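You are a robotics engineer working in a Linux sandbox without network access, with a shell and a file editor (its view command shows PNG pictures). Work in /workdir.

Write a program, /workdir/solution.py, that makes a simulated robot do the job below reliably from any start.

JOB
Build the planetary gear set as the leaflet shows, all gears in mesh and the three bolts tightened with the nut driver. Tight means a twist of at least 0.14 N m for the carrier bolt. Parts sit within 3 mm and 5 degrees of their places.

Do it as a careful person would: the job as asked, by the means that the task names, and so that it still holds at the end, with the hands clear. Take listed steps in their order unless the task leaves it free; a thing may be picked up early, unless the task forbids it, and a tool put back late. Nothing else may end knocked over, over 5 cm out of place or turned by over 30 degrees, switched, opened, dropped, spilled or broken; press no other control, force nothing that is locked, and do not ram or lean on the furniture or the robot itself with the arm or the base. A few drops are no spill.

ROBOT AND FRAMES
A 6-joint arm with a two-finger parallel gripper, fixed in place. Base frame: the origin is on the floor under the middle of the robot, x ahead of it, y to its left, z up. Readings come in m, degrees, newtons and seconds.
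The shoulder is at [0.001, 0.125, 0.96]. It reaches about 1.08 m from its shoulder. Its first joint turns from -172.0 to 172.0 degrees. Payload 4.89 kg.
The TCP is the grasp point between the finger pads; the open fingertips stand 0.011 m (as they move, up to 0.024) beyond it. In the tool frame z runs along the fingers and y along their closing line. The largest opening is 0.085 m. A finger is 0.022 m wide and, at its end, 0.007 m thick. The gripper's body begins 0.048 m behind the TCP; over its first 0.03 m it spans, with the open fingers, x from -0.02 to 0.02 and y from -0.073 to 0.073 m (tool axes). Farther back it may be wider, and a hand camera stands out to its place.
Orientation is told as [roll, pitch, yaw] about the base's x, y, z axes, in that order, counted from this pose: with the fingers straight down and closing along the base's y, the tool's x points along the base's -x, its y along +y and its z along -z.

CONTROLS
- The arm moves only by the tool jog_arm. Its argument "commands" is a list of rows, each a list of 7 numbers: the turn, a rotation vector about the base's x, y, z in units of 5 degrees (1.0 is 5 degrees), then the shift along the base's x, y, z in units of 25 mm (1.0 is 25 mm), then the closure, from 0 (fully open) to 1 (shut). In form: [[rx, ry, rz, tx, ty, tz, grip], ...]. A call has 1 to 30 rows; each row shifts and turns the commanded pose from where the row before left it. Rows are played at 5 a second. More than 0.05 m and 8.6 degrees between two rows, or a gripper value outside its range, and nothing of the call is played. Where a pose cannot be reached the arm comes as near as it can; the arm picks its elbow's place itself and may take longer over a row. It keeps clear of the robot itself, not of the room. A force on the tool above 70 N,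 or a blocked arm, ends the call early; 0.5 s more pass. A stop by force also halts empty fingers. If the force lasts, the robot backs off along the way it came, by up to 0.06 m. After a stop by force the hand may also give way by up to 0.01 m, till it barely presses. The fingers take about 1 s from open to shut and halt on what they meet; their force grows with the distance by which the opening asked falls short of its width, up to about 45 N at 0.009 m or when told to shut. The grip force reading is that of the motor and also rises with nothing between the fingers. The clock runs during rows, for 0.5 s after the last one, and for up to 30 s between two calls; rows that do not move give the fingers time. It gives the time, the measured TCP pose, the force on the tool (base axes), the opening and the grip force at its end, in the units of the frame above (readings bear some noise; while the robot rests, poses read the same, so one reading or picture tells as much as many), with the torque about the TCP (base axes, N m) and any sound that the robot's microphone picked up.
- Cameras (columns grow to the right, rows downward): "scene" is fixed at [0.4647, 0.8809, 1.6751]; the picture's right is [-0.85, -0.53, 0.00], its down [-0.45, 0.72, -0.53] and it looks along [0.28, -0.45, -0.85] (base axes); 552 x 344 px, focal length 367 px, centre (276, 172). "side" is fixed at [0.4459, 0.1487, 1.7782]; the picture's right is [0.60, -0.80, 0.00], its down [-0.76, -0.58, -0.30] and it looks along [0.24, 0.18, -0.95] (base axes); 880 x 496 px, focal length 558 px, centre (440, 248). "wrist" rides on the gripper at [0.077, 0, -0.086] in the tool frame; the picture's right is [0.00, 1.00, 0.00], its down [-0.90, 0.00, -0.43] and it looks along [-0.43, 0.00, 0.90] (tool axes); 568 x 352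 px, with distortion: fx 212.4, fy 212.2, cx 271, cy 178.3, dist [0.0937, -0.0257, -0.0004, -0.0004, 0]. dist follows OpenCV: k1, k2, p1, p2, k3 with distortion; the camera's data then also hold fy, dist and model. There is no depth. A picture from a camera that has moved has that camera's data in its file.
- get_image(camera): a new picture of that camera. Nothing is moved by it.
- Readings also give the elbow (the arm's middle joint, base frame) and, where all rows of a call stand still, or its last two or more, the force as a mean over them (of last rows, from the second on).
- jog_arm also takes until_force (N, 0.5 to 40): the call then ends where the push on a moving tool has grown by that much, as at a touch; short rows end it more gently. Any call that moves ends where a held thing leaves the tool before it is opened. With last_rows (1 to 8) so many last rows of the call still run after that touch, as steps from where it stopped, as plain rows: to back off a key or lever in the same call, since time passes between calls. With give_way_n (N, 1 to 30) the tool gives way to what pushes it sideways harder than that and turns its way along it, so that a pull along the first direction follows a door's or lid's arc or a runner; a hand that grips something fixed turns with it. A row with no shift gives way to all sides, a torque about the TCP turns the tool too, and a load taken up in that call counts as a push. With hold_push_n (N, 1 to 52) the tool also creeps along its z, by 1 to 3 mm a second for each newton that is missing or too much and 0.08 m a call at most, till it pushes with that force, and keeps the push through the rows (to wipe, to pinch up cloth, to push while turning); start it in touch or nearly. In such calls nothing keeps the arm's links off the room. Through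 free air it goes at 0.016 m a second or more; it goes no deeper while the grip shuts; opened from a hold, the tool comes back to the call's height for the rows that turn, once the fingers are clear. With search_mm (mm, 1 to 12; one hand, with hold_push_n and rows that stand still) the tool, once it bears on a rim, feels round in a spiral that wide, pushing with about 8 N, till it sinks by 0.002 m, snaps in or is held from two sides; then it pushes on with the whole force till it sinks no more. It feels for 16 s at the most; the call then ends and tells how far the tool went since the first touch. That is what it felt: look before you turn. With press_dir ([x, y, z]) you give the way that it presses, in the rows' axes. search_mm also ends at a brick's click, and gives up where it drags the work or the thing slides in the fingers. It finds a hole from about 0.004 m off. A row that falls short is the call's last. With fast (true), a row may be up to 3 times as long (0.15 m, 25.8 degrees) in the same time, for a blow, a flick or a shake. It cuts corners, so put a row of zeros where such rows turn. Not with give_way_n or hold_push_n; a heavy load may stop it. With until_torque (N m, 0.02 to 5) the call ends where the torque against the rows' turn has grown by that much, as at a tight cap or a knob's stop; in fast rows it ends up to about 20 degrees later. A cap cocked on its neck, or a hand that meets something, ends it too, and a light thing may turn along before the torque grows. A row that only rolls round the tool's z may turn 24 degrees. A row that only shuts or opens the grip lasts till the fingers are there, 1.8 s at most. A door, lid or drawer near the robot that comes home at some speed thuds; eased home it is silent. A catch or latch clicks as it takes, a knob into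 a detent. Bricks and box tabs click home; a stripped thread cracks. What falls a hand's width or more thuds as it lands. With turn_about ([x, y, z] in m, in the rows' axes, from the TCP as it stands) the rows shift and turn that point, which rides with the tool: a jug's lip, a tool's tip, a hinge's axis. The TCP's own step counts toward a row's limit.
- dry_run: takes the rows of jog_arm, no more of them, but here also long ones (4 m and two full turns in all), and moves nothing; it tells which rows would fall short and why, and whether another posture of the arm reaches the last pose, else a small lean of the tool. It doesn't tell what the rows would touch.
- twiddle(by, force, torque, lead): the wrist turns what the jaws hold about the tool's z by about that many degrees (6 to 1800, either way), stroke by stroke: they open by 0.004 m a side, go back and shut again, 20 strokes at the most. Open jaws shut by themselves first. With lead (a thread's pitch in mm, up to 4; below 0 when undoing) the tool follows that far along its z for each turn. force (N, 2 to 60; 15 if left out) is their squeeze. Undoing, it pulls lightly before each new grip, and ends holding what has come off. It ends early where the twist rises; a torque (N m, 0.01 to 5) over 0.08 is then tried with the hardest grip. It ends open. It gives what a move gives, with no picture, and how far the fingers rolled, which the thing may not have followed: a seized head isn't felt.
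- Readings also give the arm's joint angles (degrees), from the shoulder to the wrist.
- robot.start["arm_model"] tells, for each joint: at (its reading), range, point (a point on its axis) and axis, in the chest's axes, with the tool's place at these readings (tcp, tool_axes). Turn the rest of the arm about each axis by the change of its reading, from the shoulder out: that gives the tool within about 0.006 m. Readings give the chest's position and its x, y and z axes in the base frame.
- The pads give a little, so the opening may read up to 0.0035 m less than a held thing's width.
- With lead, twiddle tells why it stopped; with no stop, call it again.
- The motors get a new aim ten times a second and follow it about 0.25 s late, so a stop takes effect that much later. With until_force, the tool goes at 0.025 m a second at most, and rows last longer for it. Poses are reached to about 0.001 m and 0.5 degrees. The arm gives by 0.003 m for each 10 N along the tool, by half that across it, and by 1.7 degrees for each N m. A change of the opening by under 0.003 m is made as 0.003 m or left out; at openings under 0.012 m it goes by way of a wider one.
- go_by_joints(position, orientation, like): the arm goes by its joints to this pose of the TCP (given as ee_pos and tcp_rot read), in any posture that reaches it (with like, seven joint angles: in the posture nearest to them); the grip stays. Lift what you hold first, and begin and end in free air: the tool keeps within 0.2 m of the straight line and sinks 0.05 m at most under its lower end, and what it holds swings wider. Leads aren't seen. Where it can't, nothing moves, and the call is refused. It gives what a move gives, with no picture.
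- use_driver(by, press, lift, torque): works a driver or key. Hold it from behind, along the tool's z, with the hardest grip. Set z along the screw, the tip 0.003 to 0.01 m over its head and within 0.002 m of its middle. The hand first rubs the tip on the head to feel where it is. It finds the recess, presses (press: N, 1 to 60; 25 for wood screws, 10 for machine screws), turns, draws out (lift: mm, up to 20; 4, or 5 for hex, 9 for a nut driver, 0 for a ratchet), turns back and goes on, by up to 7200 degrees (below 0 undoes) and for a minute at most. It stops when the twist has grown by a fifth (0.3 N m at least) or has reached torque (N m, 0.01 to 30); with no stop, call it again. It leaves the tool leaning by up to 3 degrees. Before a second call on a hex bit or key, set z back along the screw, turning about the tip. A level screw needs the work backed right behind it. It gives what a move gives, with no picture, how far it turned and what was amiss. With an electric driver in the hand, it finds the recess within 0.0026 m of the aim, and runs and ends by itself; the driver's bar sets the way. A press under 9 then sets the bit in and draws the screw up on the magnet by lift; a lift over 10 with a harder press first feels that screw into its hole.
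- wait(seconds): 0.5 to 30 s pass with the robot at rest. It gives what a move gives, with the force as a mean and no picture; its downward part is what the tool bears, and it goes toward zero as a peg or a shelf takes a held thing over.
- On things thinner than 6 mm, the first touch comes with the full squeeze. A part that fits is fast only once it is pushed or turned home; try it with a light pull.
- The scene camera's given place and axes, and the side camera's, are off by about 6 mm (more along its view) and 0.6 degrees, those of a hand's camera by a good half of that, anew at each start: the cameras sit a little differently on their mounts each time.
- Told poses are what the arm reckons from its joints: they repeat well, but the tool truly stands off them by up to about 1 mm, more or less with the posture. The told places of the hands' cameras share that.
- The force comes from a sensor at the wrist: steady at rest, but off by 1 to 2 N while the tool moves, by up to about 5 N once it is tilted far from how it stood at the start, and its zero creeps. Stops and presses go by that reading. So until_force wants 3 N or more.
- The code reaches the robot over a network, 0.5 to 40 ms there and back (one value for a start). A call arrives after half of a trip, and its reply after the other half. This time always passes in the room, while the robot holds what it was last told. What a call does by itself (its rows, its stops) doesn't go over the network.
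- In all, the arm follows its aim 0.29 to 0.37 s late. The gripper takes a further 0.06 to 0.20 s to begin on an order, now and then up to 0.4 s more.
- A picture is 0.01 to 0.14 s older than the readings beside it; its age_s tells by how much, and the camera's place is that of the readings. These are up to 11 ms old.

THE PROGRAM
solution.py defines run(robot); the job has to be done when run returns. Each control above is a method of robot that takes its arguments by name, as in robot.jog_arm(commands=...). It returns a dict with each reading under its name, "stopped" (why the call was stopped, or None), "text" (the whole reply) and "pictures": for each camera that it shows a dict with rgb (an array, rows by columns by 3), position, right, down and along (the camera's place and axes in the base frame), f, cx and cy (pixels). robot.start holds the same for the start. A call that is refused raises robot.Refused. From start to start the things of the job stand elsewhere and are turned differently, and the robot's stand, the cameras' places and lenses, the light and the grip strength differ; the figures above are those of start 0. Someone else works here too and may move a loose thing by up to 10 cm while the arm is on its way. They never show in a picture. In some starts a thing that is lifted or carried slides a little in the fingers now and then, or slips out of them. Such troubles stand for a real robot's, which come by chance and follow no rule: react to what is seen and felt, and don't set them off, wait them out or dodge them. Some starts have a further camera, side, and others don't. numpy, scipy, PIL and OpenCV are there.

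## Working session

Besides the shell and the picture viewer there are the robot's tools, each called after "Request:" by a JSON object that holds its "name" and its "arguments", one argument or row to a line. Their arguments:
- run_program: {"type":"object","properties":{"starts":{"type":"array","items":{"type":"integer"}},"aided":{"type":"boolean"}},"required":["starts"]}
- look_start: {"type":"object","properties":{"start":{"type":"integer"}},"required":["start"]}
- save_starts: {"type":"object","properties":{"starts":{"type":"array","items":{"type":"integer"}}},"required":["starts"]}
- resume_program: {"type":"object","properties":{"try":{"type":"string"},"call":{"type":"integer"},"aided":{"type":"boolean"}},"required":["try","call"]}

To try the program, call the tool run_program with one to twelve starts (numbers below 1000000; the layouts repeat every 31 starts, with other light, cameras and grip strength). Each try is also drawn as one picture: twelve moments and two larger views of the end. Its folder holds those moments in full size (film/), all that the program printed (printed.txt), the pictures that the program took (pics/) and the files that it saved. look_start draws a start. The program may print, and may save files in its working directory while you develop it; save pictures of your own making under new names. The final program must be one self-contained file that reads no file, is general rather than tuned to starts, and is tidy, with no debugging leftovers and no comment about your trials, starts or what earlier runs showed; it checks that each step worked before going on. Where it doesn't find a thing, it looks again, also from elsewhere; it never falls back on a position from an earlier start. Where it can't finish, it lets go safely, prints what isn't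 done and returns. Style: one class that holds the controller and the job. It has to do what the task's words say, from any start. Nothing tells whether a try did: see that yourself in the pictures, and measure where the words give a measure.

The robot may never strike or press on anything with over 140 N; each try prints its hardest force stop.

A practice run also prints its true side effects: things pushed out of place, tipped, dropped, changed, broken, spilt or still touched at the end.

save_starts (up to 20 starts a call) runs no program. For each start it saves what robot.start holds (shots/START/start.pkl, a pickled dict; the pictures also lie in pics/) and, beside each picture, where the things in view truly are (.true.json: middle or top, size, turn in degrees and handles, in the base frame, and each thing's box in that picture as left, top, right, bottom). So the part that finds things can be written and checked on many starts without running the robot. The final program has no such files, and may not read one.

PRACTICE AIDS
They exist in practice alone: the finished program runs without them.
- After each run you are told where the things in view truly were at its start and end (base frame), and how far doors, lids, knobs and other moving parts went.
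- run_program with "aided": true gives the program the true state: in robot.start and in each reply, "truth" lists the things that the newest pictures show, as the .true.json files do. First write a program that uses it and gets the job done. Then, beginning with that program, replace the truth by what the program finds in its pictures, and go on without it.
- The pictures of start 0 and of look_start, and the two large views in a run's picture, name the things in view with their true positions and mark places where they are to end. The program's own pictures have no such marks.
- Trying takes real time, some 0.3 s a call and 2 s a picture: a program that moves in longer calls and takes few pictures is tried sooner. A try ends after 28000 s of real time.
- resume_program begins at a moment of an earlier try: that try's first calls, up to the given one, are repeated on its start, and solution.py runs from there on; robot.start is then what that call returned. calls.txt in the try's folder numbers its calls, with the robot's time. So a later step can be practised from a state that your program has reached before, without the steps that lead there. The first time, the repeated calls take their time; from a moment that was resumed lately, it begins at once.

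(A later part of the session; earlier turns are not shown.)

```bash
cd /workdir && sed -n 1,430p src/g_builder.py
```

```text
# ---------------------------------------------------------------- the controller and the job

ROOM = chart_of((-1200, -1200), (1260, 1200), 10)
FINAL_TWIST = 0.24
DRIVER_REACH = 91.0
DRIVER_PUSH, GIVE_PER_NEWTON = 12.0, 0.45
ROUND_SHIFTS = np.vstack([ORIGIN, circle(1.0, count=4), circle(1.8, count=6), circle(3.0, count=10)])
LONG_SHIFTS = sorted([*corners(range(-6, 7, 2), (0,), (0,)), *corners(range(-3, 4, 2), (-1.4, 1.4), (0,))], key=np.linalg.norm)


class GearSetBuilder:
    """Drives the robot through the leaflet's steps.  A step that goes wrong raises RuntimeError and is tried anew."""

    def __init__(self, robot):
        self.robot = robot
        self.read(robot.start)
        self.aim = self.hand.copy()
        self.closure = 0.0
        self.mount = np.zeros(6)
        self.bench = NOMINAL_BENCH_HEIGHT
        self.chart = ROOM
        self.bench_seen = np.zeros(ROOM.size, bool)
        self.surroundings = np.full(self.chart.size, self.bench, np.float32)
        self.inland = None
        self.things = []
        self.fitted = []
        self.held = None
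        self.empty_spots = []
        self.slip = None
        self.free_bench = None
        self.seat_in_doubt = False
        self.surveys = 0

    # ------------------------------------------------------------ moving

    def read(self, reply):
        self.reply = reply
        self.hand = unwound(np.concatenate([1000 * np.asarray(reply["ee_pos"]), reply["tcp_rot"][::-1]]))
        self.opening = 1000 * reply["opening"]

    def play(self, path, **options):
        """Plays a row for each hand pose of a path; tells whether the hand got to its end."""
        rows = []
        for hand in path:
            turn = Rotation.from_matrix(turned(*hand[3:]) @ turned(*self.aim[3:]).T).as_rotvec(degrees=True)
            rows.append([*map(float, turn / 5), *map(float, (hand[:3] - self.aim[:3]) / 25), self.closure])
            self.aim = hand.copy()
        for first in range(0, len(rows), 30):
            self.read(self.robot.jog_arm(commands=rows[first:first + 30], **options))
            if self.held and self.opening < max(self.held.width - 3.6, self.held.width / 3):
                self.note_slip()
                raise RuntimeError(f"the {self.slip.kind.name} slipped out of the fingers")
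            if self.reply["stopped"] or "out of reach" in self.reply["text"]:
                self.aim = self.hand.copy()
                return False
        return True

    def note_slip(self):
        """Notes where the held part slipped; it still counts as held if the fingers have caught its narrow top."""
        held, self.held, self.aim = self.held, None, self.hand.copy()
        self.slip = Record(kind=held.kind, place=np.array([*self.hand[:2], self.bench]))
        self.play([self.aim] * 4)
        if self.opening > (1 - self.closure) * FULL_OPENING + 2:
            slide = (held.kind.grip[2] + 2 - held.kind.height) * hand_frame(self.hand).axes[2]
            self.held = changed(held, width=self.opening, grip=frame(held.grip.origin + slide, held.grip.axes))

    def line(self, start, goal, step=30.0):
        count = int(max(np.linalg.norm(goal[:3] - start[:3]) / step, np.linalg.norm(goal[3:] - start[3:]) / 7.5)) + 1
        return list(np.linspace(start, goal, count + 1)[1:])

    def follow(self, path):
        """Follows a path through free air, and takes out the drift between the aim and the hand."""
        if not self.play([*path, path[-1]]):
            raise RuntimeError("the arm was stopped on its way")
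        drift = np.concatenate([self.hand[:3] - self.aim[:3], wrap(self.hand[3:] - self.aim[3:])])
        self.aim += 0.6 * drift * (np.abs(drift) > 0.4)

    def move(self, goal, step=30.0):
        self.follow(self.line(self.aim, goal, step))

    def rise(self, height):
        self.move(shifted(self.aim, height * UP), 15)

    def lower(self, height, force=5.0, step=3.0):
        """Lowers the hand to a height or to a touch, and tells how far above that height it ends."""
        goal = np.array([*self.aim[:2], height, *self.aim[3:]])
        if not self.play(self.line(self.aim, goal, step), until_force=force):
            self.aim = np.array([*goal[:2], self.hand[2], *goal[3:]])
        return self.hand[2] - height

    def load(self):
        """The points of what the hand holds, in the tool frame."""
        return bodies(self.held.kind.shape, self.held.grip) if self.held else []

    def relief(self, without=None):
        return relief_of(self.chart, self.surroundings, [thing for thing in self.things if thing is not without])

    def travel(self, goal):
        """Takes the hand over everything on the bench to a pose in free air."""
        relief, load, start = self.relief(), self.load(), self.aim
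        opening, margin = min(self.opening, FULL_OPENING), 18 if load else 8
        lowest = np.vstack([*gripper(round(opening)).fingers, *load])

        def height_needed(hand):
            over_parts = self.bench + SUN.height - to_world(hand_frame(hand), lowest)[:, 2].min()
            away = min(level_gap(hand, start), level_gap(hand, goal)) > 70
            return hand[2] + margin + max(lift_needed(relief, hand, opening, 3, load), over_parts if away else -np.inf)

        path = path_between(start, unwound(goal), height_needed)
        if path is None:
            raise RuntimeError("there is no way for the arm to a pose")
        end = np.array([*goal[:3], *path[-1][3:]])
        self.follow(self.line(start, path[0], 20) + list(path) + self.line(path[-1], end, 20))

    def open_to(self, opening):
        self.closure = float(np.clip(1 - opening / FULL_OPENING, 0, 1))
        self.play([self.aim])

    def let_go(self, play=6.0):
        width, self.held = self.held.width, None
        self.open_to(width + play)

    # ------------------------------------------------------------ looking

    def look(self):
        """A view of the wrist camera, in which the gripper hides what lies behind it."""
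        picture = self.robot.get_image(camera="wrist")["pictures"]["wrist"]
        tool, parts = hand_frame(self.hand), gripper(round(self.opening))
        view = hidden(make_view(picture, self.mount), [to_world(tool, points) for points in parts.fingers + parts.linkage])
        return changed(view, tool=tool)

    def past_load(self, view):
        """A view in which the held part hides what lies behind it."""
        return hidden(view, [to_world(view.tool, points) for points in self.load()])

    def look_from(self, hand):
        """A view from a pose, or from as much higher as keeps the hand clear."""
        lift = lift_needed(self.relief(), hand, self.opening, 2, self.load())
        self.travel(within_reach(shifted(hand, max(lift + 5, 0) * UP)))
        return self.look()

    def beside(self, hand):
        """A second pose from which to see what lies under a hand pose."""
        relief = self.relief()
        ahead, left = heading(hand[3]), heading(hand[3] + 90)
        poses = [shifted(hand, shift + 10 * UP) for shift in (60 * ahead, 50 * left, -50 * left, -45 * ahead)]
        poses = [pose for pose in poses if reachable(pose) and reachable(shifted(pose, 40 * UP))] or [shifted(hand, 25 * UP)]
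        return min(poses, key=lambda pose: max(lift_needed(relief, pose, self.opening, 2, self.load()), 15))

    def viewpoints(self):
        """Hand poses, high over the bench as far as it has been seen, that show all of it."""
        bench = ROOM.points[self.bench_seen]
        if len(bench) == 0:
            raise RuntimeError("the bench is not in sight")
        from_walls = depth_within(ROOM, area_of(ROOM, np.vstack([bench, SHOULDER])))
        from_bench = depth_within(ROOM, ~area_of(ROOM, bench))
        poses = []
        for radius, step, pitch in ((500, 20, 10), (650, -16, 10), (790, 13, 0)):
            for yaw in np.arange(-150, 150, abs(step))[::np.sign(step)] + (self.surveys * 0.4 * step) % abs(step):
                point = SHOULDER * [1, 1, 0] + radius * heading(yaw) + (self.bench + 230) * UP
                if look_up(ROOM, from_walls, point) > 70 and look_up(ROOM, from_bench, point) < 40:
                    poses.append(np.array([*point, yaw, pitch, 0.0]))
        return poses

    def survey(self):
        """Looks over the whole bench and notes where everything is."""
        if not self.held:
            self.open_to(FULL_OPENING)
        scene, views, visited = make_view(self.robot.start["pictures"]["scene"], np.zeros(6)), [], []
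        for _ in range(4):
            self.bench_seen |= bare_bench([scene] + views, ROOM, self.bench)
            for pose in self.viewpoints():
                if not any(np.allclose(pose, other) for other in visited):
                    self.travel(pose)
                    views.append(self.past_load(self.look()))
                    visited.append(pose)
        self.surveys += 1
        self.take_stock(views)
        return views

    def take_stock(self, views):
        """Finds the things in the views, and takes all else that isn't bench for an obstacle."""
        bench = ROOM.points[self.bench_seen]
        chart = chart_of(bench.min(axis=0) - 80, bench.max(axis=0) + 80, 2.0)
        bare = bare_bench(views, chart, self.bench)
        self.things = find_things(views, chart, self.bench, bare, self.things, self.fitted, [self.held] if self.held else [])
        if self.slip and self.slip.kind.colour != "brass":
            self.seek_fallen(views)
        top = area_of(chart, chart.points[bare])
        floor = area_of(chart, np.vstack([chart.points[bare], SHOULDER])) & ~top
        for thing in self.things:
            bare |= depth_within(chart, ~footprint(chart, thing)) < (70 if thing.kind is DRIVER else 14)
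        depth = depth_within(chart, ~bare & ~floor)
        bulky = depth_within(chart, depth < 14) < 16
        self.surroundings = (self.bench + bulky * np.interp(depth, [0, 20, 150], [8, 88, 270])).astype(np.float32)
        self.chart, self.inland = chart, depth_within(chart, top)

    def seek_fallen(self, views):
        """Looks on top of the other things for the part that slipped out, unless all of its kind are accounted for."""
        kind = self.slip.kind
        sure = [thing.pose for thing in self.things if thing.kind is kind and thing.score > (0.4 if kind is DRIVER else 0.55)]
        sure += [compose(self.the(CARRIER).pose, part.seat) for part in self.fitted if part.kind is kind]
        if self.held or len(sure) >= kind.count:
            return
        views = [hidden(view, [points for pose in sure for points in bodies(kind.shape, pose)]) for view in views]
        found = find_fallen(views, *self.free_bench, kind, self.slip.place)
        rivals = [thing for thing in self.things if thing.kind is kind and overlap(thing, found)]
        if found.score > max([0.42] + [rival.score + 0.1 for rival in rivals]):
            self.things = [thing for thing in self.things if all(thing is not rival for rival in rivals)] + [found]

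    def the(self, kind):
        for thing in self.things:
            if thing.kind is kind:
                return thing
        raise RuntimeError(f"the {kind.name} is not in sight")

    def calibrate(self, far_views):
        """Finds the camera's true mount and the bench's height by looking at the carrier from all sides.

        If the far views disagree about the carrier, the camera is first supposed to sit farther forward or back.
        """
        for depth in (9, -9, 0):
            if not any(thing.kind is CARRIER and thing.score > 0.4 for thing in self.things):
                self.take_stock([mounted(view, np.array([0, 0, depth, 0, 0, 0.0])) for view in far_views])
        carrier = self.the(CARRIER)
        outward = bearing(carrier.pose.origin - SHOULDER)
        views = [self.look_from(np.array([*(carrier.pose.origin + height * UP + pitch * heading(outward + turn)),
                                          outward + turn, pitch, 0.0]))
                 for turn, pitch, height in ((0, 0, 130), (-120, 20, 90), (-60, 0, 70), (0, -15, 90), (60, 0, 70), (120, 20, 90))]
        views += best_views(far_views, carrier.pose.origin, 2)

        def sightings(spin):
            guesses = [nudged(carrier.pose, np.array([0, 0, lift, 0, 0, spin + turn]))
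                       for lift in range(-12, 13, 4) for turn in (-4, 0, 4)]
            return [recognise([view], CARRIER, CARRIER.shape, guesses, 16) for view in views]

        found = max(sightings(0), sightings(60), key=lambda found: sum(thing.score for thing in found))
        views, poses = [view for view, thing in zip(views, found) if thing.score > 0.45], [
            refine([view], CARRIER.shape, thing.pose, (5, 5, 5, 2, 2, 2)) for view, thing in zip(views, found) if thing.score > 0.45]
        if len(views) < 6:
            raise RuntimeError("the carrier is not where it was seen")
        marks = np.vstack([PINS + PIN_TOP * UP, POSTS + POST_TOP * UP, circle(CARRIER.radius, CARRIER_FLOOR, 4)])
        mount, pose = fit_mount(views, poses, marks)
        if score_of([mounted(view, mount) for view in views], CARRIER.shape, pose) < 0.5:
            raise RuntimeError("the views of the carrier don't agree")
        self.mount, self.bench = mount, pose.origin[2]
        self.take_stock([mounted(view, mount) for view in far_views])
        self.free_bench = self.chart, (self.surroundings < self.bench + 1) & (self.inland > 0)

    def floor_under(self, thing):
        others = [other for other in self.things if other is not thing]
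        return floor_at(thing.kind, middle_of(thing), self.bench, others) if thing.kind.radius < 30 else self.bench

    def measure(self, thing, views):
        """Finds a thing anew in close views; a small one may turn out to be of the other small kind."""
        spot = middle_of(thing)
        spot[2] = self.floor_under(thing)
        small = thing.kind.colour == "brass"
        if small and thing.shape is not BOLT_HEAD:
            rivals = [recognise_small(views, kind, spot, 16, [thing.pose] * (kind is thing.kind and lean_of(thing.pose) > 45))
                      for kind in (NEEDLE, BOLT)]
        else:
            rivals = [] if thing.fallen else [recognise(views, thing.kind, thing.shape, poses_near(thing), 8)]
        slipped = self.slip and self.slip.kind is thing.kind and not small and lean_of(thing.pose) < 45
        if thing.fallen or slipped and rivals[0].score < 0.6:
            contact = to_world(thing.pose, thing.kind.grip[1] * UP)
            rivals.append(recognise_fallen(views, thing.kind, np.array([*contact[:2], self.bench]), 10))
        rivals = [rival for rival in rivals if convincing(views, rival)]
        if not rivals:
            self.empty_spots.append(spot)
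            raise RuntimeError(f"the {thing.kind.name} is not where it was seen")
        found = max(rivals, key=lambda rival: rival.score - 0.12 * rival.fallen)
        if not found.fallen:
            found = settled(views, found, spot[2])
        if found.kind.teeth and lean_of(found.pose) < 45:
            found.pose = compose(found.pose, frame(ORIGIN, turned(tooth_phase(views, found.pose, found.kind.teeth)[0])))
        vars(thing).update(vars(found), checked=True)

    # ------------------------------------------------------------ taking and setting down

    def plan_grasp(self, thing):
        floor = min(self.floor_under(thing), self.bench + CARRIER_FLOOR)
        return best_grasp(thing, floor + 0.01, self.relief(without=thing))

    def approach(self, thing):
        """Brings the open hand over a thing and measures it from there; gives the way to take it, if there is one."""
        grasp, seen = self.plan_grasp(thing), []
        for last in (False, False, True) if grasp else ():
            self.open_to(max(grasp.opening, 50))
            hover = shifted(grasp.hand, 45 * UP)
            turns = (35, -35) if grasp.purpose == RAISE else (70, -70) if self.has_misled(thing) else ()
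            sides = [orbited(hover, grasp.point, turn) for turn in turns]
            sides = [pose for pose in sides if reachable(shifted(pose, 40 * UP), 8)] or [self.beside(hover)]
            views = [self.look_from(pose) for pose in (*sides, hover)]
            seen += views
            self.measure(thing, seen if last else views)
            grasp = self.plan_grasp(thing)
            if not grasp or np.abs(grasp.hand[3:] - hover[3:]).max() < 32 and level_gap(grasp.hand, hover) < 40:
                break
            if last:
                self.travel(shifted(grasp.hand, 45 * UP))
        return grasp

    def has_misled(self, thing):
        """Whether a thing was missed or looked for in vain at the place of this one."""
        return any(level_gap(spot, middle_of(thing)) < 10 for spot in self.empty_spots)

    def shut(self):
        """Shuts the fingers, and gives the tool's frame at the grip."""
        self.open_to(0)
        return hand_frame(self.hand)

    def pinch_off_surface(self, grasp):
        """Pinches a washer that lies flat on a surface, and gives the tool's frame at the grip.

        The fingertips get little hold of it, so they press on the surface, shut softly
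        and try anew until it stays in them for a while, just off the surface.
        """
        above = shifted(grasp.hand, 6 * UP)
        for _ in range(8):
            self.open_to(grasp.width + 7)
            self.move(above)
            self.lower(grasp.hand[2] - 4)
            self.play([shifted(self.aim, -5 * UP)])
            for play in (3, 0, -3, -6):
                self.open_to(grasp.width + play)
            tool = hand_frame(self.hand)
            self.play(self.line(self.aim, above, 3) + [above] * 24)
            if self.opening > grasp.width - 2:
                break
        return tool

    def pick(self, thing, grasp):
        self.open_to(grasp.opening)
        self.move(np.array([*grasp.hand[:2], self.aim[2], *grasp.hand[3:]]))
        if self.lower(grasp.hand[2]) > 2:
            self.rise(40)
            raise RuntimeError(f"the fingers met something beside the {thing.kind.name}")
        flat = thing.kind is WASHER and self.floor_under(thing) < self.bench + PEG_TOP
        tool = self.pinch_off_surface(grasp) if flat else self.shut()
        if abs(self.opening + 1 - grasp.width) > (5 if grasp.purpose == MOVE else 3.5):
            self.empty_spots.append(middle_of(thing))
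            self.open_to(grasp.opening)
            self.rise(40)
            raise RuntimeError(f"the fingers missed the {thing.kind.name}")
        self.things = [other for other in self.things if other is not thing]
        grip = relative(tool, grasp.pose)
        grip.origin[1] -= relative(tool, frame(grasp.point)).origin[1]
        pitch = grasp.hand[4]
        if grasp.purpose != MOVE or thing.fallen and lean_of(thing.pose) < 50:
            pitch = upright_pitch(grip)
        elif lean_of(thing.pose) > 135:
            pitch -= 60 * np.sign(pitch - 1)
        self.held = Record(kind=thing.kind, grip=grip, width=self.opening, purpose=grasp.purpose, release_pitch=pitch, seen=False)
        self.rise(15)

    def free_spots(self, room):
        """Places of the bench that have some room round them and lie well within reach, the nearest first."""
        relief = self.relief()
        space = np.minimum(depth_within(self.chart, relief.layers[0] < self.bench + 1), self.inland - 30)[::10, ::10]
        points = self.chart.points[::10, ::10] + self.bench * UP
        reach = level_gap(points, SHOULDER)
        usable = (space > room) & (reach > 480) & (reach < 830)
        costs = level_gap(points, self.aim) - 5 * np.minimum(space, room + 45)
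        return points[usable][np.argsort(costs[usable])]

    def landing(self, hand):
        """A hand pose, moved up or down until the held part or a finger rests on the bench."""
        points = to_world(hand_frame(hand), np.vstack([*gripper(round(self.held.width)).fingers, *self.load()]))
        return shifted(hand, (self.bench - points[:, 2].min()) * UP)

    def set_down(self):
        """Sets the held part on a free place from which it can be taken well."""
        kind, grip, pitch, relief = self.held.kind, self.held.grip, self.held.release_pitch, self.relief()
        for spot in self.free_spots(kind.radius + 15)[:120:3]:
            outward = bearing(spot - SHOULDER)
            for yaw in sorted(outward + np.arange(0, 360, 30), key=lambda yaw: abs(wrap(yaw - self.aim[3]))):
                hand = np.array([0, 0, 0, yaw, pitch, 0.0])
                hand = self.landing(unwound(shifted(hand, spot - to_world(compose(hand_frame(hand), grip), kind.middle * UP))))
                thing = thing_of(kind, kind.shape, compose(hand_frame(hand), grip))
                if margin_at(relief, shifted(hand, UP), self.held.width + 12) < 8:
                    continue
                if 55 < lean_of(thing.pose) < 115:
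                    ways = [way for way in side_grasps(thing, self.bench + 0.01) if way.purpose == RAISE]
                    if margin_at(relief, ways[0].hand, 30) < 14:
                        continue
                self.travel(shifted(hand, 12 * UP))
                self.lower(hand[2] - 2, 4)
                self.let_go(12)
                if lean_of(thing.pose) < 45:
                    thing.pose.axes = turned(spin_of(thing.pose))
                self.things.append(thing)
                self.rise(35)
                return thing
        raise RuntimeError(f"there is no free place for the {kind.name}")

    def stand_in_rack(self):
        """Stands the held bolt in a free hole of the block's rack."""
        block, depth = self.the(BLOCK), 8
        taken = [middle_of(thing) for thing in self.things if thing is not block]
        hole = max(RACK_HOLES, key=lambda hole: min(level_gap(taken, to_world(block.pose, hole)).min(), 40))
        self.check_grip([self.look()])
        goal = self.way_to_seat(block, frame(hole + (RACK_TOP - depth) * UP), np.arange(0, 360, 10))
        self.views_over(shifted(hand_holding(self.held.grip, compose(block.pose, goal)), 30 * UP), block)
        self.insert(compose(block.pose, goal), depth)
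        self.let_go(8)
        self.things.append(racked_bolt(block, hole))
        self.things[-1].pose.axes = block.pose.axes @ goal.axes
        self.rise(35)
        return self.things[-1]

    def stand_driver(self):
        """Puts the held driver into its stand, turned as it was if it came from there, and leaning if the stand is far off."""
        stand, spins = self.the(STAND), [0] if self.held.purpose == FIT else np.arange(0, 360, 10)
        self.check_grip([self.look()])
        for lean in (0, 2, 4, 6):
            seat = leaning(frame(stand.pose.origin), lean)
            hands = [hand_holding(self.held.grip, compose(seat, frame(ORIGIN, turned(spin)))) for spin in spins]
            if min(arm_at(shifted(hand, 60 * UP)).span for hand in hands) < FULL_SPAN - 6:
                break
        goal = self.way_to_seat(stand, relative(stand.pose, seat), spins)
        self.views_over(shifted(hand_holding(self.held.grip, compose(stand.pose, goal)), 55 * UP), stand)
        self.insert(compose(stand.pose, goal), 22)
        self.let_go(12)
        self.things.append(thing_of(DRIVER, DRIVER_HANDLE, frame(stand.pose.origin)))
        self.rise(60)
        self.measure(self.things[-1], [self.look()])
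        return self.things[-1]
```

```bash
cd /workdir && cat dev/strip.py; cat dev/pre.py | head -80; ls runs | tail -12; ls runs/070_start513; cat src/b_parts.py | sed -n 1,150p | grep -n -i "washer"
```

```text
import sys,cv2,numpy as np
run=sys.argv[1]; ims=[]
for n in sys.argv[2:]:
    a=cv2.imread('/workdir/runs/%s/pics/%03d_wrist.png'%(run,int(n))); h,w=a.shape[:2]
    import json; j=json.load(open('/workdir/runs/%s/pics/%03d_wrist.json'%(run,int(n))))
    f=j.get('f',j.get('fx')); cx,cy=j['cx'],j['cy']; half=0.42*f
    M=np.array([[half/160,0,cx-half],[0,half/160,cy+0.08*f-half]])
    b=cv2.warpAffine(a,M,(320,320),flags=cv2.INTER_CUBIC|cv2.WARP_INVERSE_MAP); b=(255*(b/255.)**0.7).astype(np.uint8)
    cv2.putText(b,n,(3,15),0,.5,(0,255,255),1); ims.append(b)
while len(ims)%4: ims.append(ims[0]*0)
cv2.imwrite('/tmp/o.png',np.vstack([np.hstack(ims[i:i+4]) for i in range(0,len(ims),4)]))
import sys; sys.path.insert(0,'/workdir/dev')
from replay import *
G=code(); globals().update(G); exec(open('/workdir/dev/va.py').read())
066_start502
067_start502
069_start508
069_start509
069_start510
069_start511
069_start512
069_start513
069_start514
069_start515
070_start513
070_start544
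calls.pkl
calls.txt
ck171.pkl
ck39.pkl
ck59.pkl
ck78.pkl
ck98.pkl
film
film.png
log.txt
mount.pkl
pics
printed.txt
relief144.png
relief27.png
relief39.png
sheet0.png
solution.py
84:WASHER = kind_of("bronze washer", 4, 15, 2, [solid(15, 0, 2, inner=6.8), face(6.8, 2, 0.3)],
```

```bash
cd /workdir && sed -n 430,780p src/g_builder.py
```

```text
    def put_down(self):
        """Frees the hand of what it holds, and gives that thing."""
        if self.held.kind is DRIVER and self.held.purpose != MOVE:
            return self.stand_driver()
        if self.held.kind is BOLT and self.held.purpose != MOVE:
            return self.stand_in_rack()
        return self.set_down()

    def take(self, kind):
        """Takes a loose part of a kind, first moving it or standing it up if it can't be used as it is."""
        waiting = self.candidates(kind)
        for _ in range(12):
            if not waiting:
                break
            thing = waiting.pop(0)
            grasp = self.approach(thing)
            if grasp and thing.kind is kind:
                self.pick(thing, grasp)
                if grasp.purpose == FIT:
                    return
                waiting.insert(0, self.put_down())
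        raise RuntimeError(f"there is no {kind.name} in sight that the fingers can take")

    def candidates(self, kind):
        """The loose things that may be of a kind, the likeliest first."""
        def doubt(thing):
            return (self.has_misled(thing), thing.score < 0.35, thing.kind is not kind, thing.score < 0.45,
                    level_gap(thing.pose.origin, SHOULDER))

        alike = [thing for thing in self.things
                 if thing.kind is kind or thing.kind.colour == kind.colour == "brass" and not thing.checked]
        return sorted(alike, key=doubt)

    # ------------------------------------------------------------ fitting

    def way_to_seat(self, base, seat, spins):
        """A seat in a thing, turned by that one of the spins which leaves the hand the most room."""
        relief, opening, options = self.relief(without=base), self.held.width + 6, []
        for spin in spins:
            goal = compose(seat, frame(ORIGIN, turned(spin)))
            hand = hand_holding(self.held.grip, compose(base.pose, goal))
            margin = margin_at(relief, hand, opening)
            if margin:
                cost = crowding(base, hand, opening) + 1 / margin + 0.001 * abs(wrap(hand[3] - bearing(hand[:3] - SHOULDER)))
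                options.append((cost, spin, goal))
        if not options:
            raise RuntimeError(f"the hand has no room to seat the {self.held.kind.name}")
        return min(options)[-1]

    def check_grip(self, views):
        """Measures the held part's pose in the fingers.

        To the camera a slide along the fingers looks like a shift across them; only a small shift is believed.
        """
        kind, grip = self.held.kind, self.held.grip
        local = suited([changed(view, eye=relative(view.tool, frame(view.eye)).origin, axes=view.axes @ view.tool.axes)
                        for view in views], kind)
        if kind is RING:
            pivot = (fingertip(self.held.width) - 5) * UP
            guesses = [nudged(grip, np.array([0, 0, 0, sag, 0, turn]), pivot)
                       for sag in np.arange(-4, 4.1, 0.5) for turn in np.arange(-3, 3.1, 0.75)]
            grip = refine(local, kind.shape, search(local, kind.shape, guesses, 0), (0.3, 0.3, 0.2, 1, 0.5, 1), pivot)
        elif kind is BOLT and self.held.purpose == RAISE:
            pivot = to_world(grip, (kind.grip[1] - 1) * UP)
            guesses = [nudged(grip, np.array([*(slide * grip.axes[:, 2]), skew, tilt, 0]), pivot)
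                       for tilt in range(-42, 43, 3) for slide in (-1, 0, 1) for skew in (0, 6, -6)]
            found = refine(local, kind.shape, search(local, kind.shape, guesses, 0), (0.5, 0.6, 0.5, 6, 5, 2), pivot)
            if not self.held.seen or score_of(local, kind.shape, found) > score_of(local, kind.shape, grip) + 0.15:
                grip = found
        elif kind is DRIVER and self.held.purpose == FIT:
            local, pivot = [changed(view, clear=np.ones_like(view.clear)) for view in local[-1:]], 10 * UP
            guesses = [nudged(grip, np.array([*(-slide * grip.axes[:, 2]), 0, tilt, 0]), pivot)
                       for slide in range(-6, 18) for tilt in np.arange(-3, 3.1, 1.5)]
            grip = refine(local, DRIVER_ENDS, search(local, DRIVER_ENDS, guesses, 0), (0, 0, 3, 0, 3, 0), pivot)
        elif kind not in (BOLT, DRIVER):
            guesses = [nudged(grip, np.array([0, 0, slide, 0, 0, turn]))
                       for slide in np.arange(-9, 15, 0.5) for turn in (range(-6, 7, 2) if kind is PLATE else (0,))]
            slid = search(local[-1:], kind.shape, guesses, 0)
            if not -3.4 < slid.origin[2] - grip.origin[2] < 2.9:
                grip, local = slid, local[-1:]
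            grip = refine(local, kind.shape, search(local, kind.shape, [grip], 3, 0.5), (2, 2, 0, 0, 0, 2 * (kind is PLATE)))
        self.held.grip, self.held.seen = grip, True

    def views_over(self, hand, thing):
        """Two views from over a hand pose, in which a thing and the held part are measured."""
        views = [self.look_from(self.beside(hand)), self.look_from(hand)]
        self.check_grip(views)
        views = [self.past_load(view) for view in views]
        self.measure(thing, views)
        return views

    def planet_phase(self, views):
        """The mean angle by which the fitted planets' teeth stand off the carrier's axes."""
        carrier = self.the(CARRIER)
        phases = [tooth_phase(views, compose(carrier.pose, frame(pin + GEAR_SEAT * UP)), PLANET.teeth) for pin in PINS]
        teeth = PLANET.teeth.count
        return bearing(sum(clarity * heading(teeth * phase) for phase, clarity in phases)) / teeth

    def bring(self, pose):
        """Moves the held part to a pose, as exactly as the arm's steps allow."""
        goal = hand_holding(self.held.grip, pose)
        goal[3] = self.aim[3] + wrap(goal[3] - self.aim[3])
        for _ in range(3):
            self.move(goal)
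            if level_gap(pose.origin, compose(hand_frame(self.hand), self.held.grip).origin) < 0.65:
                break

    def insert(self, seat, depth):
        """Lowers the held part into a seat that it meets at a depth above it, feeling round if it lands on a rim.

        A washer, or a part that was raised from its side, turns in the fingers at a light push, so it is lowered more gently.
        The ring is held by one side; a moment on the hand tells that its far side is propped on a planet.
        """
        kind, raised = self.held.kind, self.held.purpose == RAISE
        enough = 2 if kind in (PLATE, BOLT) else max(depth - 8, depth / 2)
        overshoot = 0 if kind.drop else 1.5
        tries = [(shift, 0) for shift in (LONG_SHIFTS if raised else ROUND_SHIFTS)]
        if kind in (SUN, RING):
            tries[5:5] = [(ORIGIN, share * 360 / kind.teeth.count) for share in (0.2, -0.2, 0.4, -0.4)]
        for count, (shift, turn) in enumerate(tries):
            height = hand_holding(self.held.grip, seat)[2]
            self.bring(frame(seat.origin + (depth + 3) * UP + turned(self.aim[3]) @ shift, turned(turn) @ seat.axes))
            hanging = self.reply["moment"]
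            left = self.lower(height - overshoot, *((4, 1.2) if raised else (8, 3))) - overshoot
            if 2 < left < depth - (1 if raised else 5):
                left = self.lower(height - overshoot, 8 if raised or kind is WASHER else 15) - overshoot
            propped = kind is RING and level_gap(self.reply["moment"], hanging) > 0.5
            if left < enough and not propped:
                return
            self.move(np.array([*self.aim[:2], height + depth + 3, *self.aim[3:]]))
            if not raised and (kind is DRIVER or count % 4 == 1):
                self.check_grip([self.look()])
        raise RuntimeError(f"the {kind.name} doesn't go into its seat")

    def bring_to_seat(self, kind, seat, depth):
        """Takes a part and lets it go in a seat, which is given in the carrier's frame."""
        self.take(kind)
        if kind is RING:
            self.check_grip([self.look()])
        carrier = self.the(CARRIER)
        period = kind.period or (360 / kind.teeth.count if kind.teeth else 5)
        goal = self.way_to_seat(carrier, frame(seat.origin + kind.drop * UP, seat.axes), np.arange(0, 360, period))
        hover = hand_holding(self.held.grip, compose(carrier.pose, goal))
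        self.seat_in_doubt = True
        views = self.views_over(shifted(hover, max(depth + 12, 35) * UP), carrier)
        if kind in (SUN, RING):
            ratio = PLANET.teeth.count / kind.teeth.count * (1 if kind is RING else -1)
            goal = self.way_to_seat(carrier, goal, ratio * self.planet_phase(views) + period * np.arange(-1, 2))
        self.insert(compose(carrier.pose, goal), depth - kind.drop)
        if kind is BOLT:
            self.start_thread()
        else:
            self.let_go(4 if kind is RING else 6)
        self.rise(45)

    def start_thread(self):
        """Gives the held bolt its first turn with the fingers, which end open."""
        self.held = None
        self.read(self.robot.twiddle(by=360, lead=THREAD_PITCH))
        self.aim, self.closure = self.hand.copy(), 1 - self.opening / FULL_OPENING

    def sits(self, kind, seat, view):
        """Whether a view shows a part of a kind in a seat."""
        carrier = self.the(CARRIER)
        shape = assembly_shape(self.fitted) + placed(kind.shape, seat, 0)
        carrier.pose = refine([view], shape, carrier.pose, (2, 2, 0, 0, 0, 2))
        shape = [changed(piece, weight=0) for piece in carrier.shape] + placed(kind.shape, seat)
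        pose = refine(suited([view], kind), shape, carrier.pose, (2, 2, 0, 0, 0, 0))
        teeth_show = not kind.teeth or tooth_phase([view], compose(pose, seat), kind.teeth)[1] > 0.05
        score = score_of(suited([view], kind), shape, pose)
        cocked = kind is RING and recognise_fallen([view], kind, pose.origin, 3).score > score + 0.2
        return teeth_show and score > kind.seated_score and not cocked and level_gap(pose.origin, carrier.pose.origin) < 2.2

    def seen_in_seat(self, kind, seat, times):
        """Whether a part is seen in its seat so many times, from where the hand is and from two other sides."""
        others = [unwound(shifted(self.aim + turn * YAW, 10 * UP)) for turn in (90, -90)]
        views = itertools.chain([self.look()], map(self.look_from, filter(reachable, others)))
        return times in itertools.accumulate(int(self.sits(kind, seat, view)) for view in views)

    def fit(self, kind, seat, depth):
        """Fits a part into a seat, unless an earlier try has left one there."""
        if self.seat_in_doubt:
            over = to_world(self.the(CARRIER).pose, seat.origin + (kind.height + 50) * UP)
            self.travel(np.array([*over, bearing(over - SHOULDER), 0.0, 0.0]))
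        if not (self.seat_in_doubt and self.seen_in_seat(kind, seat, 2)):
            self.bring_to_seat(kind, seat, depth)
            if not self.seen_in_seat(kind, seat, 1):
                self.slip = Record(kind=kind, place=to_world(self.the(CARRIER).pose, seat.origin * [1, 1, 0]))
                raise RuntimeError(f"the {kind.name} doesn't sit in its seat")
        self.seat_in_doubt, carrier = False, self.the(CARRIER)
        self.fitted.append(Record(kind=kind, seat=seat, carrier_spin=spin_of(carrier.pose)))
        carrier.shape = assembly_shape(self.fitted)
        self.things = [thing for thing in self.things
                       if thing.kind is not kind or level_gap(middle_of(thing), to_world(carrier.pose, seat.origin)) > 8]

    # ------------------------------------------------------------ tightening

    def aim_driver(self, post):
        """Brings the nut driver over the bolt in a post, and gives the place of its socket when that bolt is tight.

        From that height the carrier's spin shows poorly, so a small change in it is mostly disregarded.
        """
        carrier, seat = self.the(CARRIER), frame(post + SOCKET_SEAT * UP)
        goal, spin = compose(carrier.pose, self.way_to_seat(carrier, seat, np.arange(0, 360, 30))), spin_of(carrier.pose)
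        self.views_over(shifted(hand_holding(self.held.grip, goal), 45 * UP), carrier)
        change = wrap(spin_of(carrier.pose) - spin)
        carrier.pose.axes = turned(spin + (change / 4 if abs(change) < 3 else change))
        return to_world(carrier.pose, seat.origin)

    def tighten(self, post):
        """Runs a started bolt down with the nut driver, stroke by stroke, and draws it tight."""
        if not self.held:
            self.take(DRIVER)
        seat = self.aim_driver(post)
        shifts = itertools.cycle(np.vstack([circle(1.3, count=6), ORIGIN, circle(2.6, count=8), ORIGIN]))
        shift, lowest, misses = ORIGIN, np.inf, 0
        for _ in range(26):
            socket = self.held.grip.origin
            if abs(socket[2] - DRIVER_REACH) > 9 or misses > 2 and abs(socket[0]) > 2.5 or misses > 9:
                raise RuntimeError("the nut driver has shifted in the fingers")
            home = seat + shift + socket[2] * UP
            rest = self.wind_back(home)
            resisted = self.stroke()
            if resisted and self.draw_tight(rest):
                self.rise(25)
                bolt = next(part for part in self.fitted if part.kind is BOLT and level_gap(part.seat.origin, post) < 1)
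                bolt.seat = frame(post + TIGHT_TIP * UP)
                self.the(CARRIER).shape = assembly_shape(self.fitted)
                return
            level = self.hand[2] - home[2]
            if level < SOCKET_DEPTH - 3 or level < lowest - 0.3 and not resisted:
                misses = 0
            else:
                shift, misses = next(shifts) if misses else shift, misses + 1
            if level > SOCKET_DEPTH - 3:
                lowest = min(lowest, level)
            self.check_grip([self.look()])
        raise RuntimeError("a bolt doesn't come tight")

    def wind_back(self, home):
        """Lifts the driver off the bolt and winds the wrist back; gives the twist that the sensor reads in free air.

        home is the place of the hand when the socket sits on the tight bolt.
        """
        height = min(self.hand[2] + SOCKET_DEPTH + 3, home[2] + SOCKET_DEPTH + THREAD_LENGTH + 3)
        self.move(np.array([*home[:2], height, self.aim[3], 0, 0]))
        wound = arm_at(self.aim).swing + 162
        self.follow([self.aim + turn * YAW for turn in np.linspace(0, wound - self.aim[3], 17)[1:]])
        return self.reply["moment"][2]

    def stroke(self):
        """Presses the driver on the bolt and turns it as far as the wrist goes; tells whether it met resistance."""
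        if self.play([self.aim - turn * YAW for turn in range(10, 301, 10)], hold_push_n=DRIVER_PUSH, until_torque=0.1):
            self.aim[2] = self.hand[2] - GIVE_PER_NEWTON * DRIVER_PUSH
            return False
        return True

    def draw_tight(self, rest):
        """Turns on in small steps; tells whether the bolt bears the final twist."""
        self.lower(self.hand[2] - SOCKET_DEPTH, 6)
        for _ in range(int(min(170 - arm_at(self.aim).twist, 36) / 3)):
            self.play([self.aim - 3 * YAW] * 3)
            if self.reply["moment"][2] - rest > FINAL_TWIST:
                self.move(self.aim + 3 * YAW)
                return True
        return False

    def put_driver_back(self):
        if not self.held and lean_of(self.the(DRIVER).pose) > 45:
            self.take(DRIVER)
        if self.held:
            self.stand_driver()

    # ------------------------------------------------------------ the job

    def steps(self):
        """The leaflet's steps, each with what it achieves."""
        def fitting(kind, places, height, depth, spin=0.0):
            for place in places:
                seat = frame(place + height * UP, turned(spin))
                yield f"fit a {kind.name}", functools.partial(self.fit, kind, seat, depth)

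        yield "find the parts", lambda: self.calibrate(self.survey())
        yield from fitting(WASHER, [ORIGIN], CARRIER_FLOOR, 15)
        yield from fitting(WASHER, PINS, CARRIER_FLOOR, 25)
        yield from fitting(NEEDLE, PINS, GEAR_SEAT, 23)
        yield from fitting(PLANET, PINS, GEAR_SEAT, 23)
        yield from fitting(SUN, [ORIGIN], GEAR_SEAT, 18)
        yield from fitting(RING, [ORIGIN], CARRIER_FLOOR, 20, 3.75)
        yield from fitting(PLATE, [ORIGIN], POST_TOP, 37)
        yield from fitting(BOLT, POSTS, TIGHT_TIP + THREAD_LENGTH, 10)
        for post in POSTS:
            yield "tighten a bolt", functools.partial(self.tighten, post)
        yield "put the nut driver back", self.put_driver_back
        yield from fitting(THRUST, [ORIGIN], POST_TOP + PLATE.height, 17)

    def back_off(self):
        """Takes the hand up to where it is clear of all parts, and draws it in if the arm is at full stretch."""
        self.aim = self.hand.copy()
        way = self.line(self.aim, shifted(self.aim, max(self.bench + 170 - self.aim[2], 0) * UP), 15)
        self.play([within_reach(hand) for hand in way])

    def recover(self):
        """Draws the hand back, puts down what it still holds and looks over the bench anew."""
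        self.back_off()
        if self.held and self.held.purpose == RAISE:
            self.held.purpose, self.held.release_pitch = MOVE, min(upright_pitch(self.held.grip) + 90, 60)
        if self.held:
            with contextlib.suppress(RuntimeError):
                self.put_down()
            self.back_off()
        self.survey()
        if self.held:
            self.put_down()

    def attempt(self, step):
        """Does a step, trying anew after a trouble; gives the last trouble if it can't be done."""
        trouble = None
        for _ in range(10):
            try:
                if trouble:
                    self.recover()
                step()
                return None
            except (RuntimeError, ValueError, self.robot.Refused) as error:
                trouble = error
        return trouble

    def withdraw(self):
        """Lets go safely of whatever is held and takes the hand clear."""
        if self.held and self.attempt(lambda: self.held and self.put_down()) and self.held:
            self.lower(self.landing(self.aim)[2] - 2, 4)
            self.let_go(12)
        self.back_off()

    def build(self):
        steps = list(self.steps())
        while steps:
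            trouble = self.attempt(steps[0][1])
            if trouble:
                print(f"Stopped because {trouble}. Not done: {'; '.join(name for name, _ in steps)}.")
                break
            steps.pop(0)
        else:
            print("The gear set is built and its bolts are tight.")
        self.withdraw()


def run(robot):
    GearSetBuilder(robot).build()
```

```bash
cd /workdir && sed -n 55,150p src/b_parts.py; sed -n 98,112p runs/070_start513/calls.txt | cut -c1-300; grep -n "" runs/070_start513/log.txt | sed -n 1,5p | cut -c1-200; ls runs/070_start513/pics | head -100 | tr '\n' ' '
```

```text
    period: the turn after which it looks the same, if it is not round.
    colour, band: the colour map in which the survey finds it, between these radii.
    middle: the height of the middle of its bulk.
    grip: the width that the fingers take, the height of the contact and that of the fingertips.
    leans, side_grip: how its axis leans when it lies on its side, and from which height the fingers take it then.
    drop: how far over its seat it is let go, where the fingers have no room to follow.
    seated_score: the least score with which it counts as seen in its seat.
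    """
    traits = dict(period=None, colour="steel", band=(0, radius), middle=height / 2, grip=None, teeth=None,
                  leans=(), side_grip=None, drop=0.0, seated_score=0.39)
    return Record(name=name, count=count, radius=radius, height=height, shape=shape, **{**traits, **more})


PINS = 41.25 * heading(np.array([0.0, 120.0, 240.0]))
POSTS = 42.0 * heading(np.array([60.0, 180.0, 300.0]))
CARRIER_FLOOR, GEAR_SEAT, POST_TOP, PIN_TOP = 10.0, 12.0, 31.0, 35.0
BLOCK_TOP, PEG_TOP, RACK_TOP = 9.0, 18.0, 29.0
PEGS = corners((-72, -24, 24, 72), (27,), (0,))
RACK_HOLES = corners((18, 48, 78), (-29,), (0,))
SHANK_LENGTH, THREAD_LENGTH, THREAD_PITCH, TIGHT_TIP = 16.0, 6.0, 1.0, 20.0
SOCKET_SEAT, SOCKET_DEPTH = 32.0, 8.0
RING_WALL, RING_RIM = 62.2, 66.5

CARRIER = kind_of("carrier", 1, 71, PIN_TOP, [
    solid(71, 0, CARRIER_FLOOR, 0), face(70.6, CARRIER_FLOOR, 0.5), solid(5, 0, 24, 0), face(4.75, 24.6),
    *(piece for at in PINS for piece in (solid(5.8, 0, PIN_TOP - 1, 0, at), face(5.85, PIN_TOP - 1, 1, at))),
    *(piece for at in POSTS for piece in (solid(7, 0, POST_TOP, 0, at), face(7, POST_TOP, 0.5, at),
                                          bore(3.1, POST_TOP, 1, at)))], period=120)
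WASHER = kind_of("bronze washer", 4, 15, 2, [solid(15, 0, 2, inner=6.8), face(6.8, 2, 0.3)],
                 colour="bronze", grip=(30, 1, -2.5), drop=6.0)
NEEDLE = kind_of("needle bearing", 3, 9, 18, [solid(9, 0, 18, inner=6.2), bore(6.2, 18)],
                 colour="brass", grip=(18, 11, 4), leans=(90,), side_grip=10.5)
PLANET = kind_of("planet gear", 3, 21, 18, [solid(21, 0, 18, 0, inner=9.4), bore(9.4, 18), face(15.6, 18, 0.3)],
                 grip=(41.5, 11, 4), teeth=Record(count=15, radii=(17.8,), z=18))
SUN = kind_of("sun gear", 1, 24.5, 56, [solid(24.5, 0, 18, 0), solid(10, 18, 56), solid(11, 38, 52, 0)],
              middle=16, grip=(22.4, 46, 36), teeth=Record(count=18, radii=(21.5,), z=18), leans=(90, 110), side_grip=36)
SUN_FROM_SIDE = weighted(SUN.shape, (0.5, 1, 0))
RING = kind_of("ring gear", 1, 68, 33, [solid(68, 0, 33, inner=65), solid(65, 0, 18, 0, inner=57.5), face(65, 33)],
               colour="dark", band=(58, 69), grip=(11.5, 9, 0.6), teeth=Record(count=48, radii=(59.5, 61), z=18), drop=11.0)
PLATE = kind_of("carrier plate", 1, 53, 20, [
    solid(53, 0, 5), solid(17, 5, 20, 0.5, inner=11.3), bore(11.3, 20),
    *(face(6.2, 5, 1, at) for at in PINS), *(bore(3.3, 5, 1, at) for at in POSTS)],
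    period=120, grip=(34, 13, 7), seated_score=0.5)
THRUST = kind_of("thrust bearing", 1, 21, 10, [solid(21, 0, 10, inner=11.2), face(11.2, 10)],
                 grip=(42, 6, 2), seated_score=0.54)
BOLT = kind_of("bolt", 3, 6.5, 25, [solid(2.5, 0, SHANK_LENGTH), solid(6.5, SHANK_LENGTH, 17), solid(5.4, 17, 25)],
               colour="brass", band=(0, 9), grip=(10, 22, 18.5), leans=(76, 88, 102), side_grip=19.5, seated_score=0.28)
BOLT_HEAD = BOLT.shape[1:]
DRIVER = kind_of("nut driver", 1, 15, 109, [
    solid(6, 5, 30), solid(3.7, 30, 52), solid(10.5, 55.3, 59, 0.5), solid(15, 63, 102), solid(12.7, 102, 110, 0), face(12.7, 110)],
    colour="blue", middle=85, grip=(30, 88, 68), leans=(90,), side_grip=72)
DRIVER_HANDLE = weighted(DRIVER.shape, (0, 0, 0, 1, 0, 1))
DRIVER_ENDS = weighted(DRIVER.shape, (0, 0, 2, 0, 0, 1))
STAND = kind_of("driver's stand", 1, 34, 27, [slab(55, 55, 27), bore(8.5, 27, 2)], period=90)
BLOCK = kind_of("wooden block", 1, 56, RACK_TOP, [
    slab(210, 110, BLOCK_TOP), slab(94, 30, RACK_TOP, 0.3, RACK_HOLES[1]),
    *(solid(10, 0, PEG_TOP, 0, at) for at in PEGS), *(bore(3.6, RACK_TOP, 2, at) for at in RACK_HOLES)],
    period=360, colour="wood")


def assembly_shape(fitted, weight=0.5):
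    """The carrier with the parts that are fitted to it."""
    return CARRIER.shape + [piece for part in fitted for piece in placed(part.kind.shape, part.seat, weight)]


def thing_of(kind, shape, pose, score=1.0, checked=True, fallen=False):
    """A thing on the bench; it is checked once seen from near by, and fallen if it lies on other things."""
    return Record(kind=kind, shape=shape, pose=pose, score=score, checked=checked, fallen=fallen)


def middle_of(thing):
    return to_world(thing.pose, thing.kind.middle * UP)


def resting_poses(kind, spot):
    """The ways in which a thing can rest on a spot of a level surface."""
    spins = np.arange(0, kind.period, 6) if kind.period else (0,)
    poses = [frame(spot, turned(spin)) for spin in spins]
    if kind is BOLT:
        poses = [frame(spot + kind.height * UP, turned(pitch=180))]
    for lean in kind.leans:
        tipped = frame(-kind.middle * turned(0, lean)[:, 2], turned(0, lean))
        lift = -np.vstack(bodies(kind.shape, tipped))[:, 2].min()
        poses += [compose(frame(spot + lift * UP, turned(direction)), tipped)
                  for direction in np.arange(0, 180 if kind is NEEDLE else 360, 15)]
    return poses


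def fallen_poses(kind, spot):
    """The ways in which a thing can lie on others, with the place where the fingers take it over a spot of the bench."""
    leans, contact = np.degrees(np.arcsin(np.array([6, 12, 18]) / max(kind.radius, 28))), kind.grip[1]
    tilts = [turned(), *(turned(direction, lean) for lean in leans for direction in range(0, 360, 30))]
    tilts += [turned(direction, lean) for lean in (72, 90, 108) for direction in range(0, 360, 15) if kind.leans]
    return [frame(spot + (max(contact * axes[2, 2], 10) + lift) * UP - contact * axes[:, 2], axes)
            for axes in tilts for lift in range(0, 45, 6)]
98 210.3 s get_image
99 211.8 s jog_arm
100 216.1 s jog_arm
101 216.1 s get_image
102 218.1 s jog_arm
103 218.1 s get_image
104 219.6 s jog_arm
105 220.7 s jog_arm
106 224.6 s jog_arm
107 226.2 s jog_arm
108 228.5 s jog_arm
109 230.0 s jog_arm
110 230.0 s get_image
111 230.0 s get_image
112 231.9 s jog_arm
1:   #1 jog 1  t=1 [ 294.1  475.6 1052. ] [0. 0. 0.] F [-0.2, 0.2, -0.2] M [-0.03, -0.03, 0.0] op 85.1 0.0    
2:   #2 jog 25  t=7 [552.4 -87.5 970.3] [-10.    9.9  -0.1] F [-0.1, 0.8, 0.0] M [-0.11, 0.02, 0.04] op 85.1 0.1    
3:   #4 jog 10  t=9 [552.5  87.  970.2] [10.  10.1  0.1] F [0.0, 0.7, -0.7] M [-0.09, 0.0, 0.03] op 85.1 0.1    
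4:   #6 jog 10  t=12 [493.  249.9 969.7] [29.8 10.2  0.1] F [-0.2, 1.3, -0.3] M [-0.18, -0.04, 0.04] op 85.1 0.2    
5:   #8 jog 11  t=15 [542.9 435.  970.1] [41.9  9.8 -0.1] F [-0.4, 0.7, -0.2] M [-0.1, -0.05, 0.03] op 85.1 0.0    
000_scene.json 000_scene.png 000_side.json 000_side.png 000_wrist.json 000_wrist.png 004_wrist.json 004_wrist.png 006_wrist.json 006_wrist.png 009_wrist.json 009_wrist.png 011_wrist.json 011_wrist.png 014_wrist.json 014_wrist.png 016_wrist.json 016_wrist.png 019_wrist.json 019_wrist.png 021_wrist.json 021_wrist.png 024_wrist.json 024_wrist.png 026_wrist.json 026_wrist.png 029_wrist.json 029_wrist.png 031_wrist.json 031_wrist.png 034_wrist.json 034_wrist.png 037_wrist.json 037_wrist.png 040_wrist.json 040_wrist.png 042_wrist.json 042_wrist.png 045_wrist.json 045_wrist.png 047_wrist.json 047_wrist.png 050_wrist.json 050_wrist.png 054_wrist.json 054_wrist.png 056_wrist.json 056_wrist.png 065_wrist.json 065_wrist.png 067_wrist.json 067_wrist.png 074_wrist.json 074_wrist.png 078_wrist.json 078_wrist.png 080_wrist.json 080_wrist.png 088_wrist.json 088_wrist.png 091_wrist.json 091_wrist.png 096_wrist.json 096_wrist.png 100_wrist.json 100_wrist.png 102_wrist.json 102_wrist.png 110_wrist.json 110_wrist.png 112_wrist.json 112_wrist.png 119_wrist.json 119_wrist.png 122_wrist.json 122_wrist.png 124_wrist.json 124_wrist.png 132_scene.json 132_scene.png 133_wrist.json 133_wrist.png 138_wrist.json 138_wrist.png 141_wrist.json 141_wrist.png 143_wrist.json 143_wrist.png 145_wrist.json 145_wrist.png 147_wrist.json 147_wrist.png 149_wrist.json 149_wrist.png 152_wrist.json 152_wrist.png 154_wrist.json 154_wrist.png 156_wrist.json 156_wrist.png 
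```

```bash
cd /workdir && grep -n -A22 '#98 \|#97 ' runs/070_start513/log.txt | head -45 | cut -c1-220; echo; grep -n -B1 -A8 '#81 ' runs/070_start513/log.txt | cut -c1-220; python3 - <<'E'
import cv2,numpy as np
ims=[cv2.resize(cv2.imread('/workdir/runs/070_start513/pics/%s_wrist.png'%n),None,fx=1.6,fy=1.6,interpolation=cv2.INTER_CUBIC) for n in ('100','102','110','080')]
cv2.imwrite('/tmp/o.png',np.vstack([np.hstack(ims[:2]),np.hstack(ims[2:])]))
E
```

```text
89:   #97 jog 5  t=210 [651.4 402.2 821.7] [-9.4  0.  -0.3] F [-0.8, -0.1, -0.2] M [0.0, -0.1, -0.02] op 35.7 0.0    
90:SITS #98 bronze washer True 0.94 gap 0.1 
91:CONFIRM #98 bronze washer 2 TRUE d=[-0.12 -0.05 -0.39] tilt 0  real 192s
92-CK 98
93-   #99 jog 1  t=212 [651.3 402.2 821.6] [-9.4  0.  -0.3] F [-0.6, 0.1, 0.0] M [-0.03, -0.07, -0.02] op 50.8 0.1    
94-   #100 jog 17  t=216 [588.8 740.6 837.5] [83.9 -7.8 -0.1] F [-0.2, -1.1, 0.1] M [0.16, -0.05, -0.01] op 50.8 0.0    
95-   #102 jog 6  t=218 [638.3 736.  827.8] [83.9 -7.8 -0.1] F [-0.5, -0.5, 0.3] M [0.03, -0.07, 0.0] op 50.8 0.0    
96-MEASURE #103 bronze washer 0.88 [637.26 731.51 758.61] moved [-0.37  0.04 -0.47] lean 0.0 spin 0.0 TRUE d=[ 0.26 -0.49 -0.39] tilt 0 
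97-PICK #103 bronze washer fit cost 10.1 [637.69 735.66 782.15  84.    -8.     0.  ] 42
98-   #104 jog 1  t=220 [638.3 736.  827.8] [83.9 -7.8 -0.1] F [-1.0, -0.6, 0.2] M [0.05, -0.16, -0.02] op 41.6 0.0    
99-   #105 jog 2  t=221 [638.3 736.  827.9] [83.9 -7.8 -0.1] F [-0.4, -0.4, 0.2] M [0.0, -0.08, -0.01] op 41.6 0.0    
100-   #106 jog 16 {'until_force': 5.0} t=225 [638.2 735.9 782.8] [83.9 -7.8 -0.1] F [-0.1, -0.8, 0.3] M [0.09, -0.01, 0.0] op 41.6 0.3    
101-   #107 jog 1  t=226 [638.7 736.  790.3] [83.9 -8.  -0.2] F [-0.2, -2.8, 11.6] M [0.06, 0.01, -0.01] op 3.9 30.3    
102-   #108 jog 1  t=228 [638.7 736.1 790.2] [83.9 -7.8 -0.1] F [-0.3, -0.5, 0.3] M [0.06, -0.05, -0.02] op 41.6 0.0    
103-   #109 jog 4  t=230 [638.  735.5 822.5] [83.9 -7.8 -0.1] F [-0.2, -0.3, -0.1] M [0.05, -0.03, 0.0] op 41.6 0.1    
104-TROUBLE #109 RuntimeError('the fingers missed the bronze washer') in ['fit', 'bring_to_seat', 'take', 'pick', 'pick']
105-TRUTH [('t carrier', [688, 382, 757], 0), ('st washer', [573, 729, 750], 180), ('st washer', [652, 402, 751], 0), ('st washer', [723, 403, 751], 0), ('st washer', [688, 382, 751], 0), ('e bearing', [754, 596, 749], 0
106-   #112 jog 6  t=232 [630.7 726.4 909.2] [83.9 -7.9 -0.1] F [-0.5, -1.0, 0.1] M [0.14, -0.09, -0.02] op 41.6 0.1    
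107-   #113 jog 1  t=233 [630.8 726.3 909.3] [83.9 -7.8 -0.1] F [-0.3, -0.6, -0.1] M [0.08, -0.05, -0.01] op 85.1 0.0    
108-   #114 jog 30  t=240 [532.2 -99.9 965. ] [-11.7   8.1   0.2] F [-0.1, 0.5, -0.1] M [-0.08, 0.01, 0.0] op 85.1 0.0    
109-   #115 jog 5  t=242 [ 522.4 -188.2  968.6] [-22.2   9.9   0.2] F [-0.3, 0.5, -0.5] M [-0.07, -0.02, -0.01] op 85.1 0.0    
110-   #117 jog 10  t=245 [558.8 -17.6 968.7] [-2.1  9.9  0.1] F [-0.3, 0.4, -0.3] M [-0.07, -0.04, -0.01] op 85.1 0.0    
111-   #119 jog 10  t=247 [534.7 154.7 969.5] [17.8  9.7 -0.1] F [-0.5, 0.2, -0.6] M [-0.02, -0.07, 0.01] op 85.1 0.0    
112-   #121 jog 10  t=250 [454.1 308.4 969.6] [37.9  9.8  0.2] F [-0.2, 0.6, 0.0] M [-0.08, -0.03, 0.02] op 85.1 0.1    
113-   #123 jog 11  t=253 [463.5 508.9 969.1] [51.3  9.8  0. ] F [-0.3, 1.0, -0.1] M [-0.14, -0.05, 0.02] op 85.1 0.0    
```

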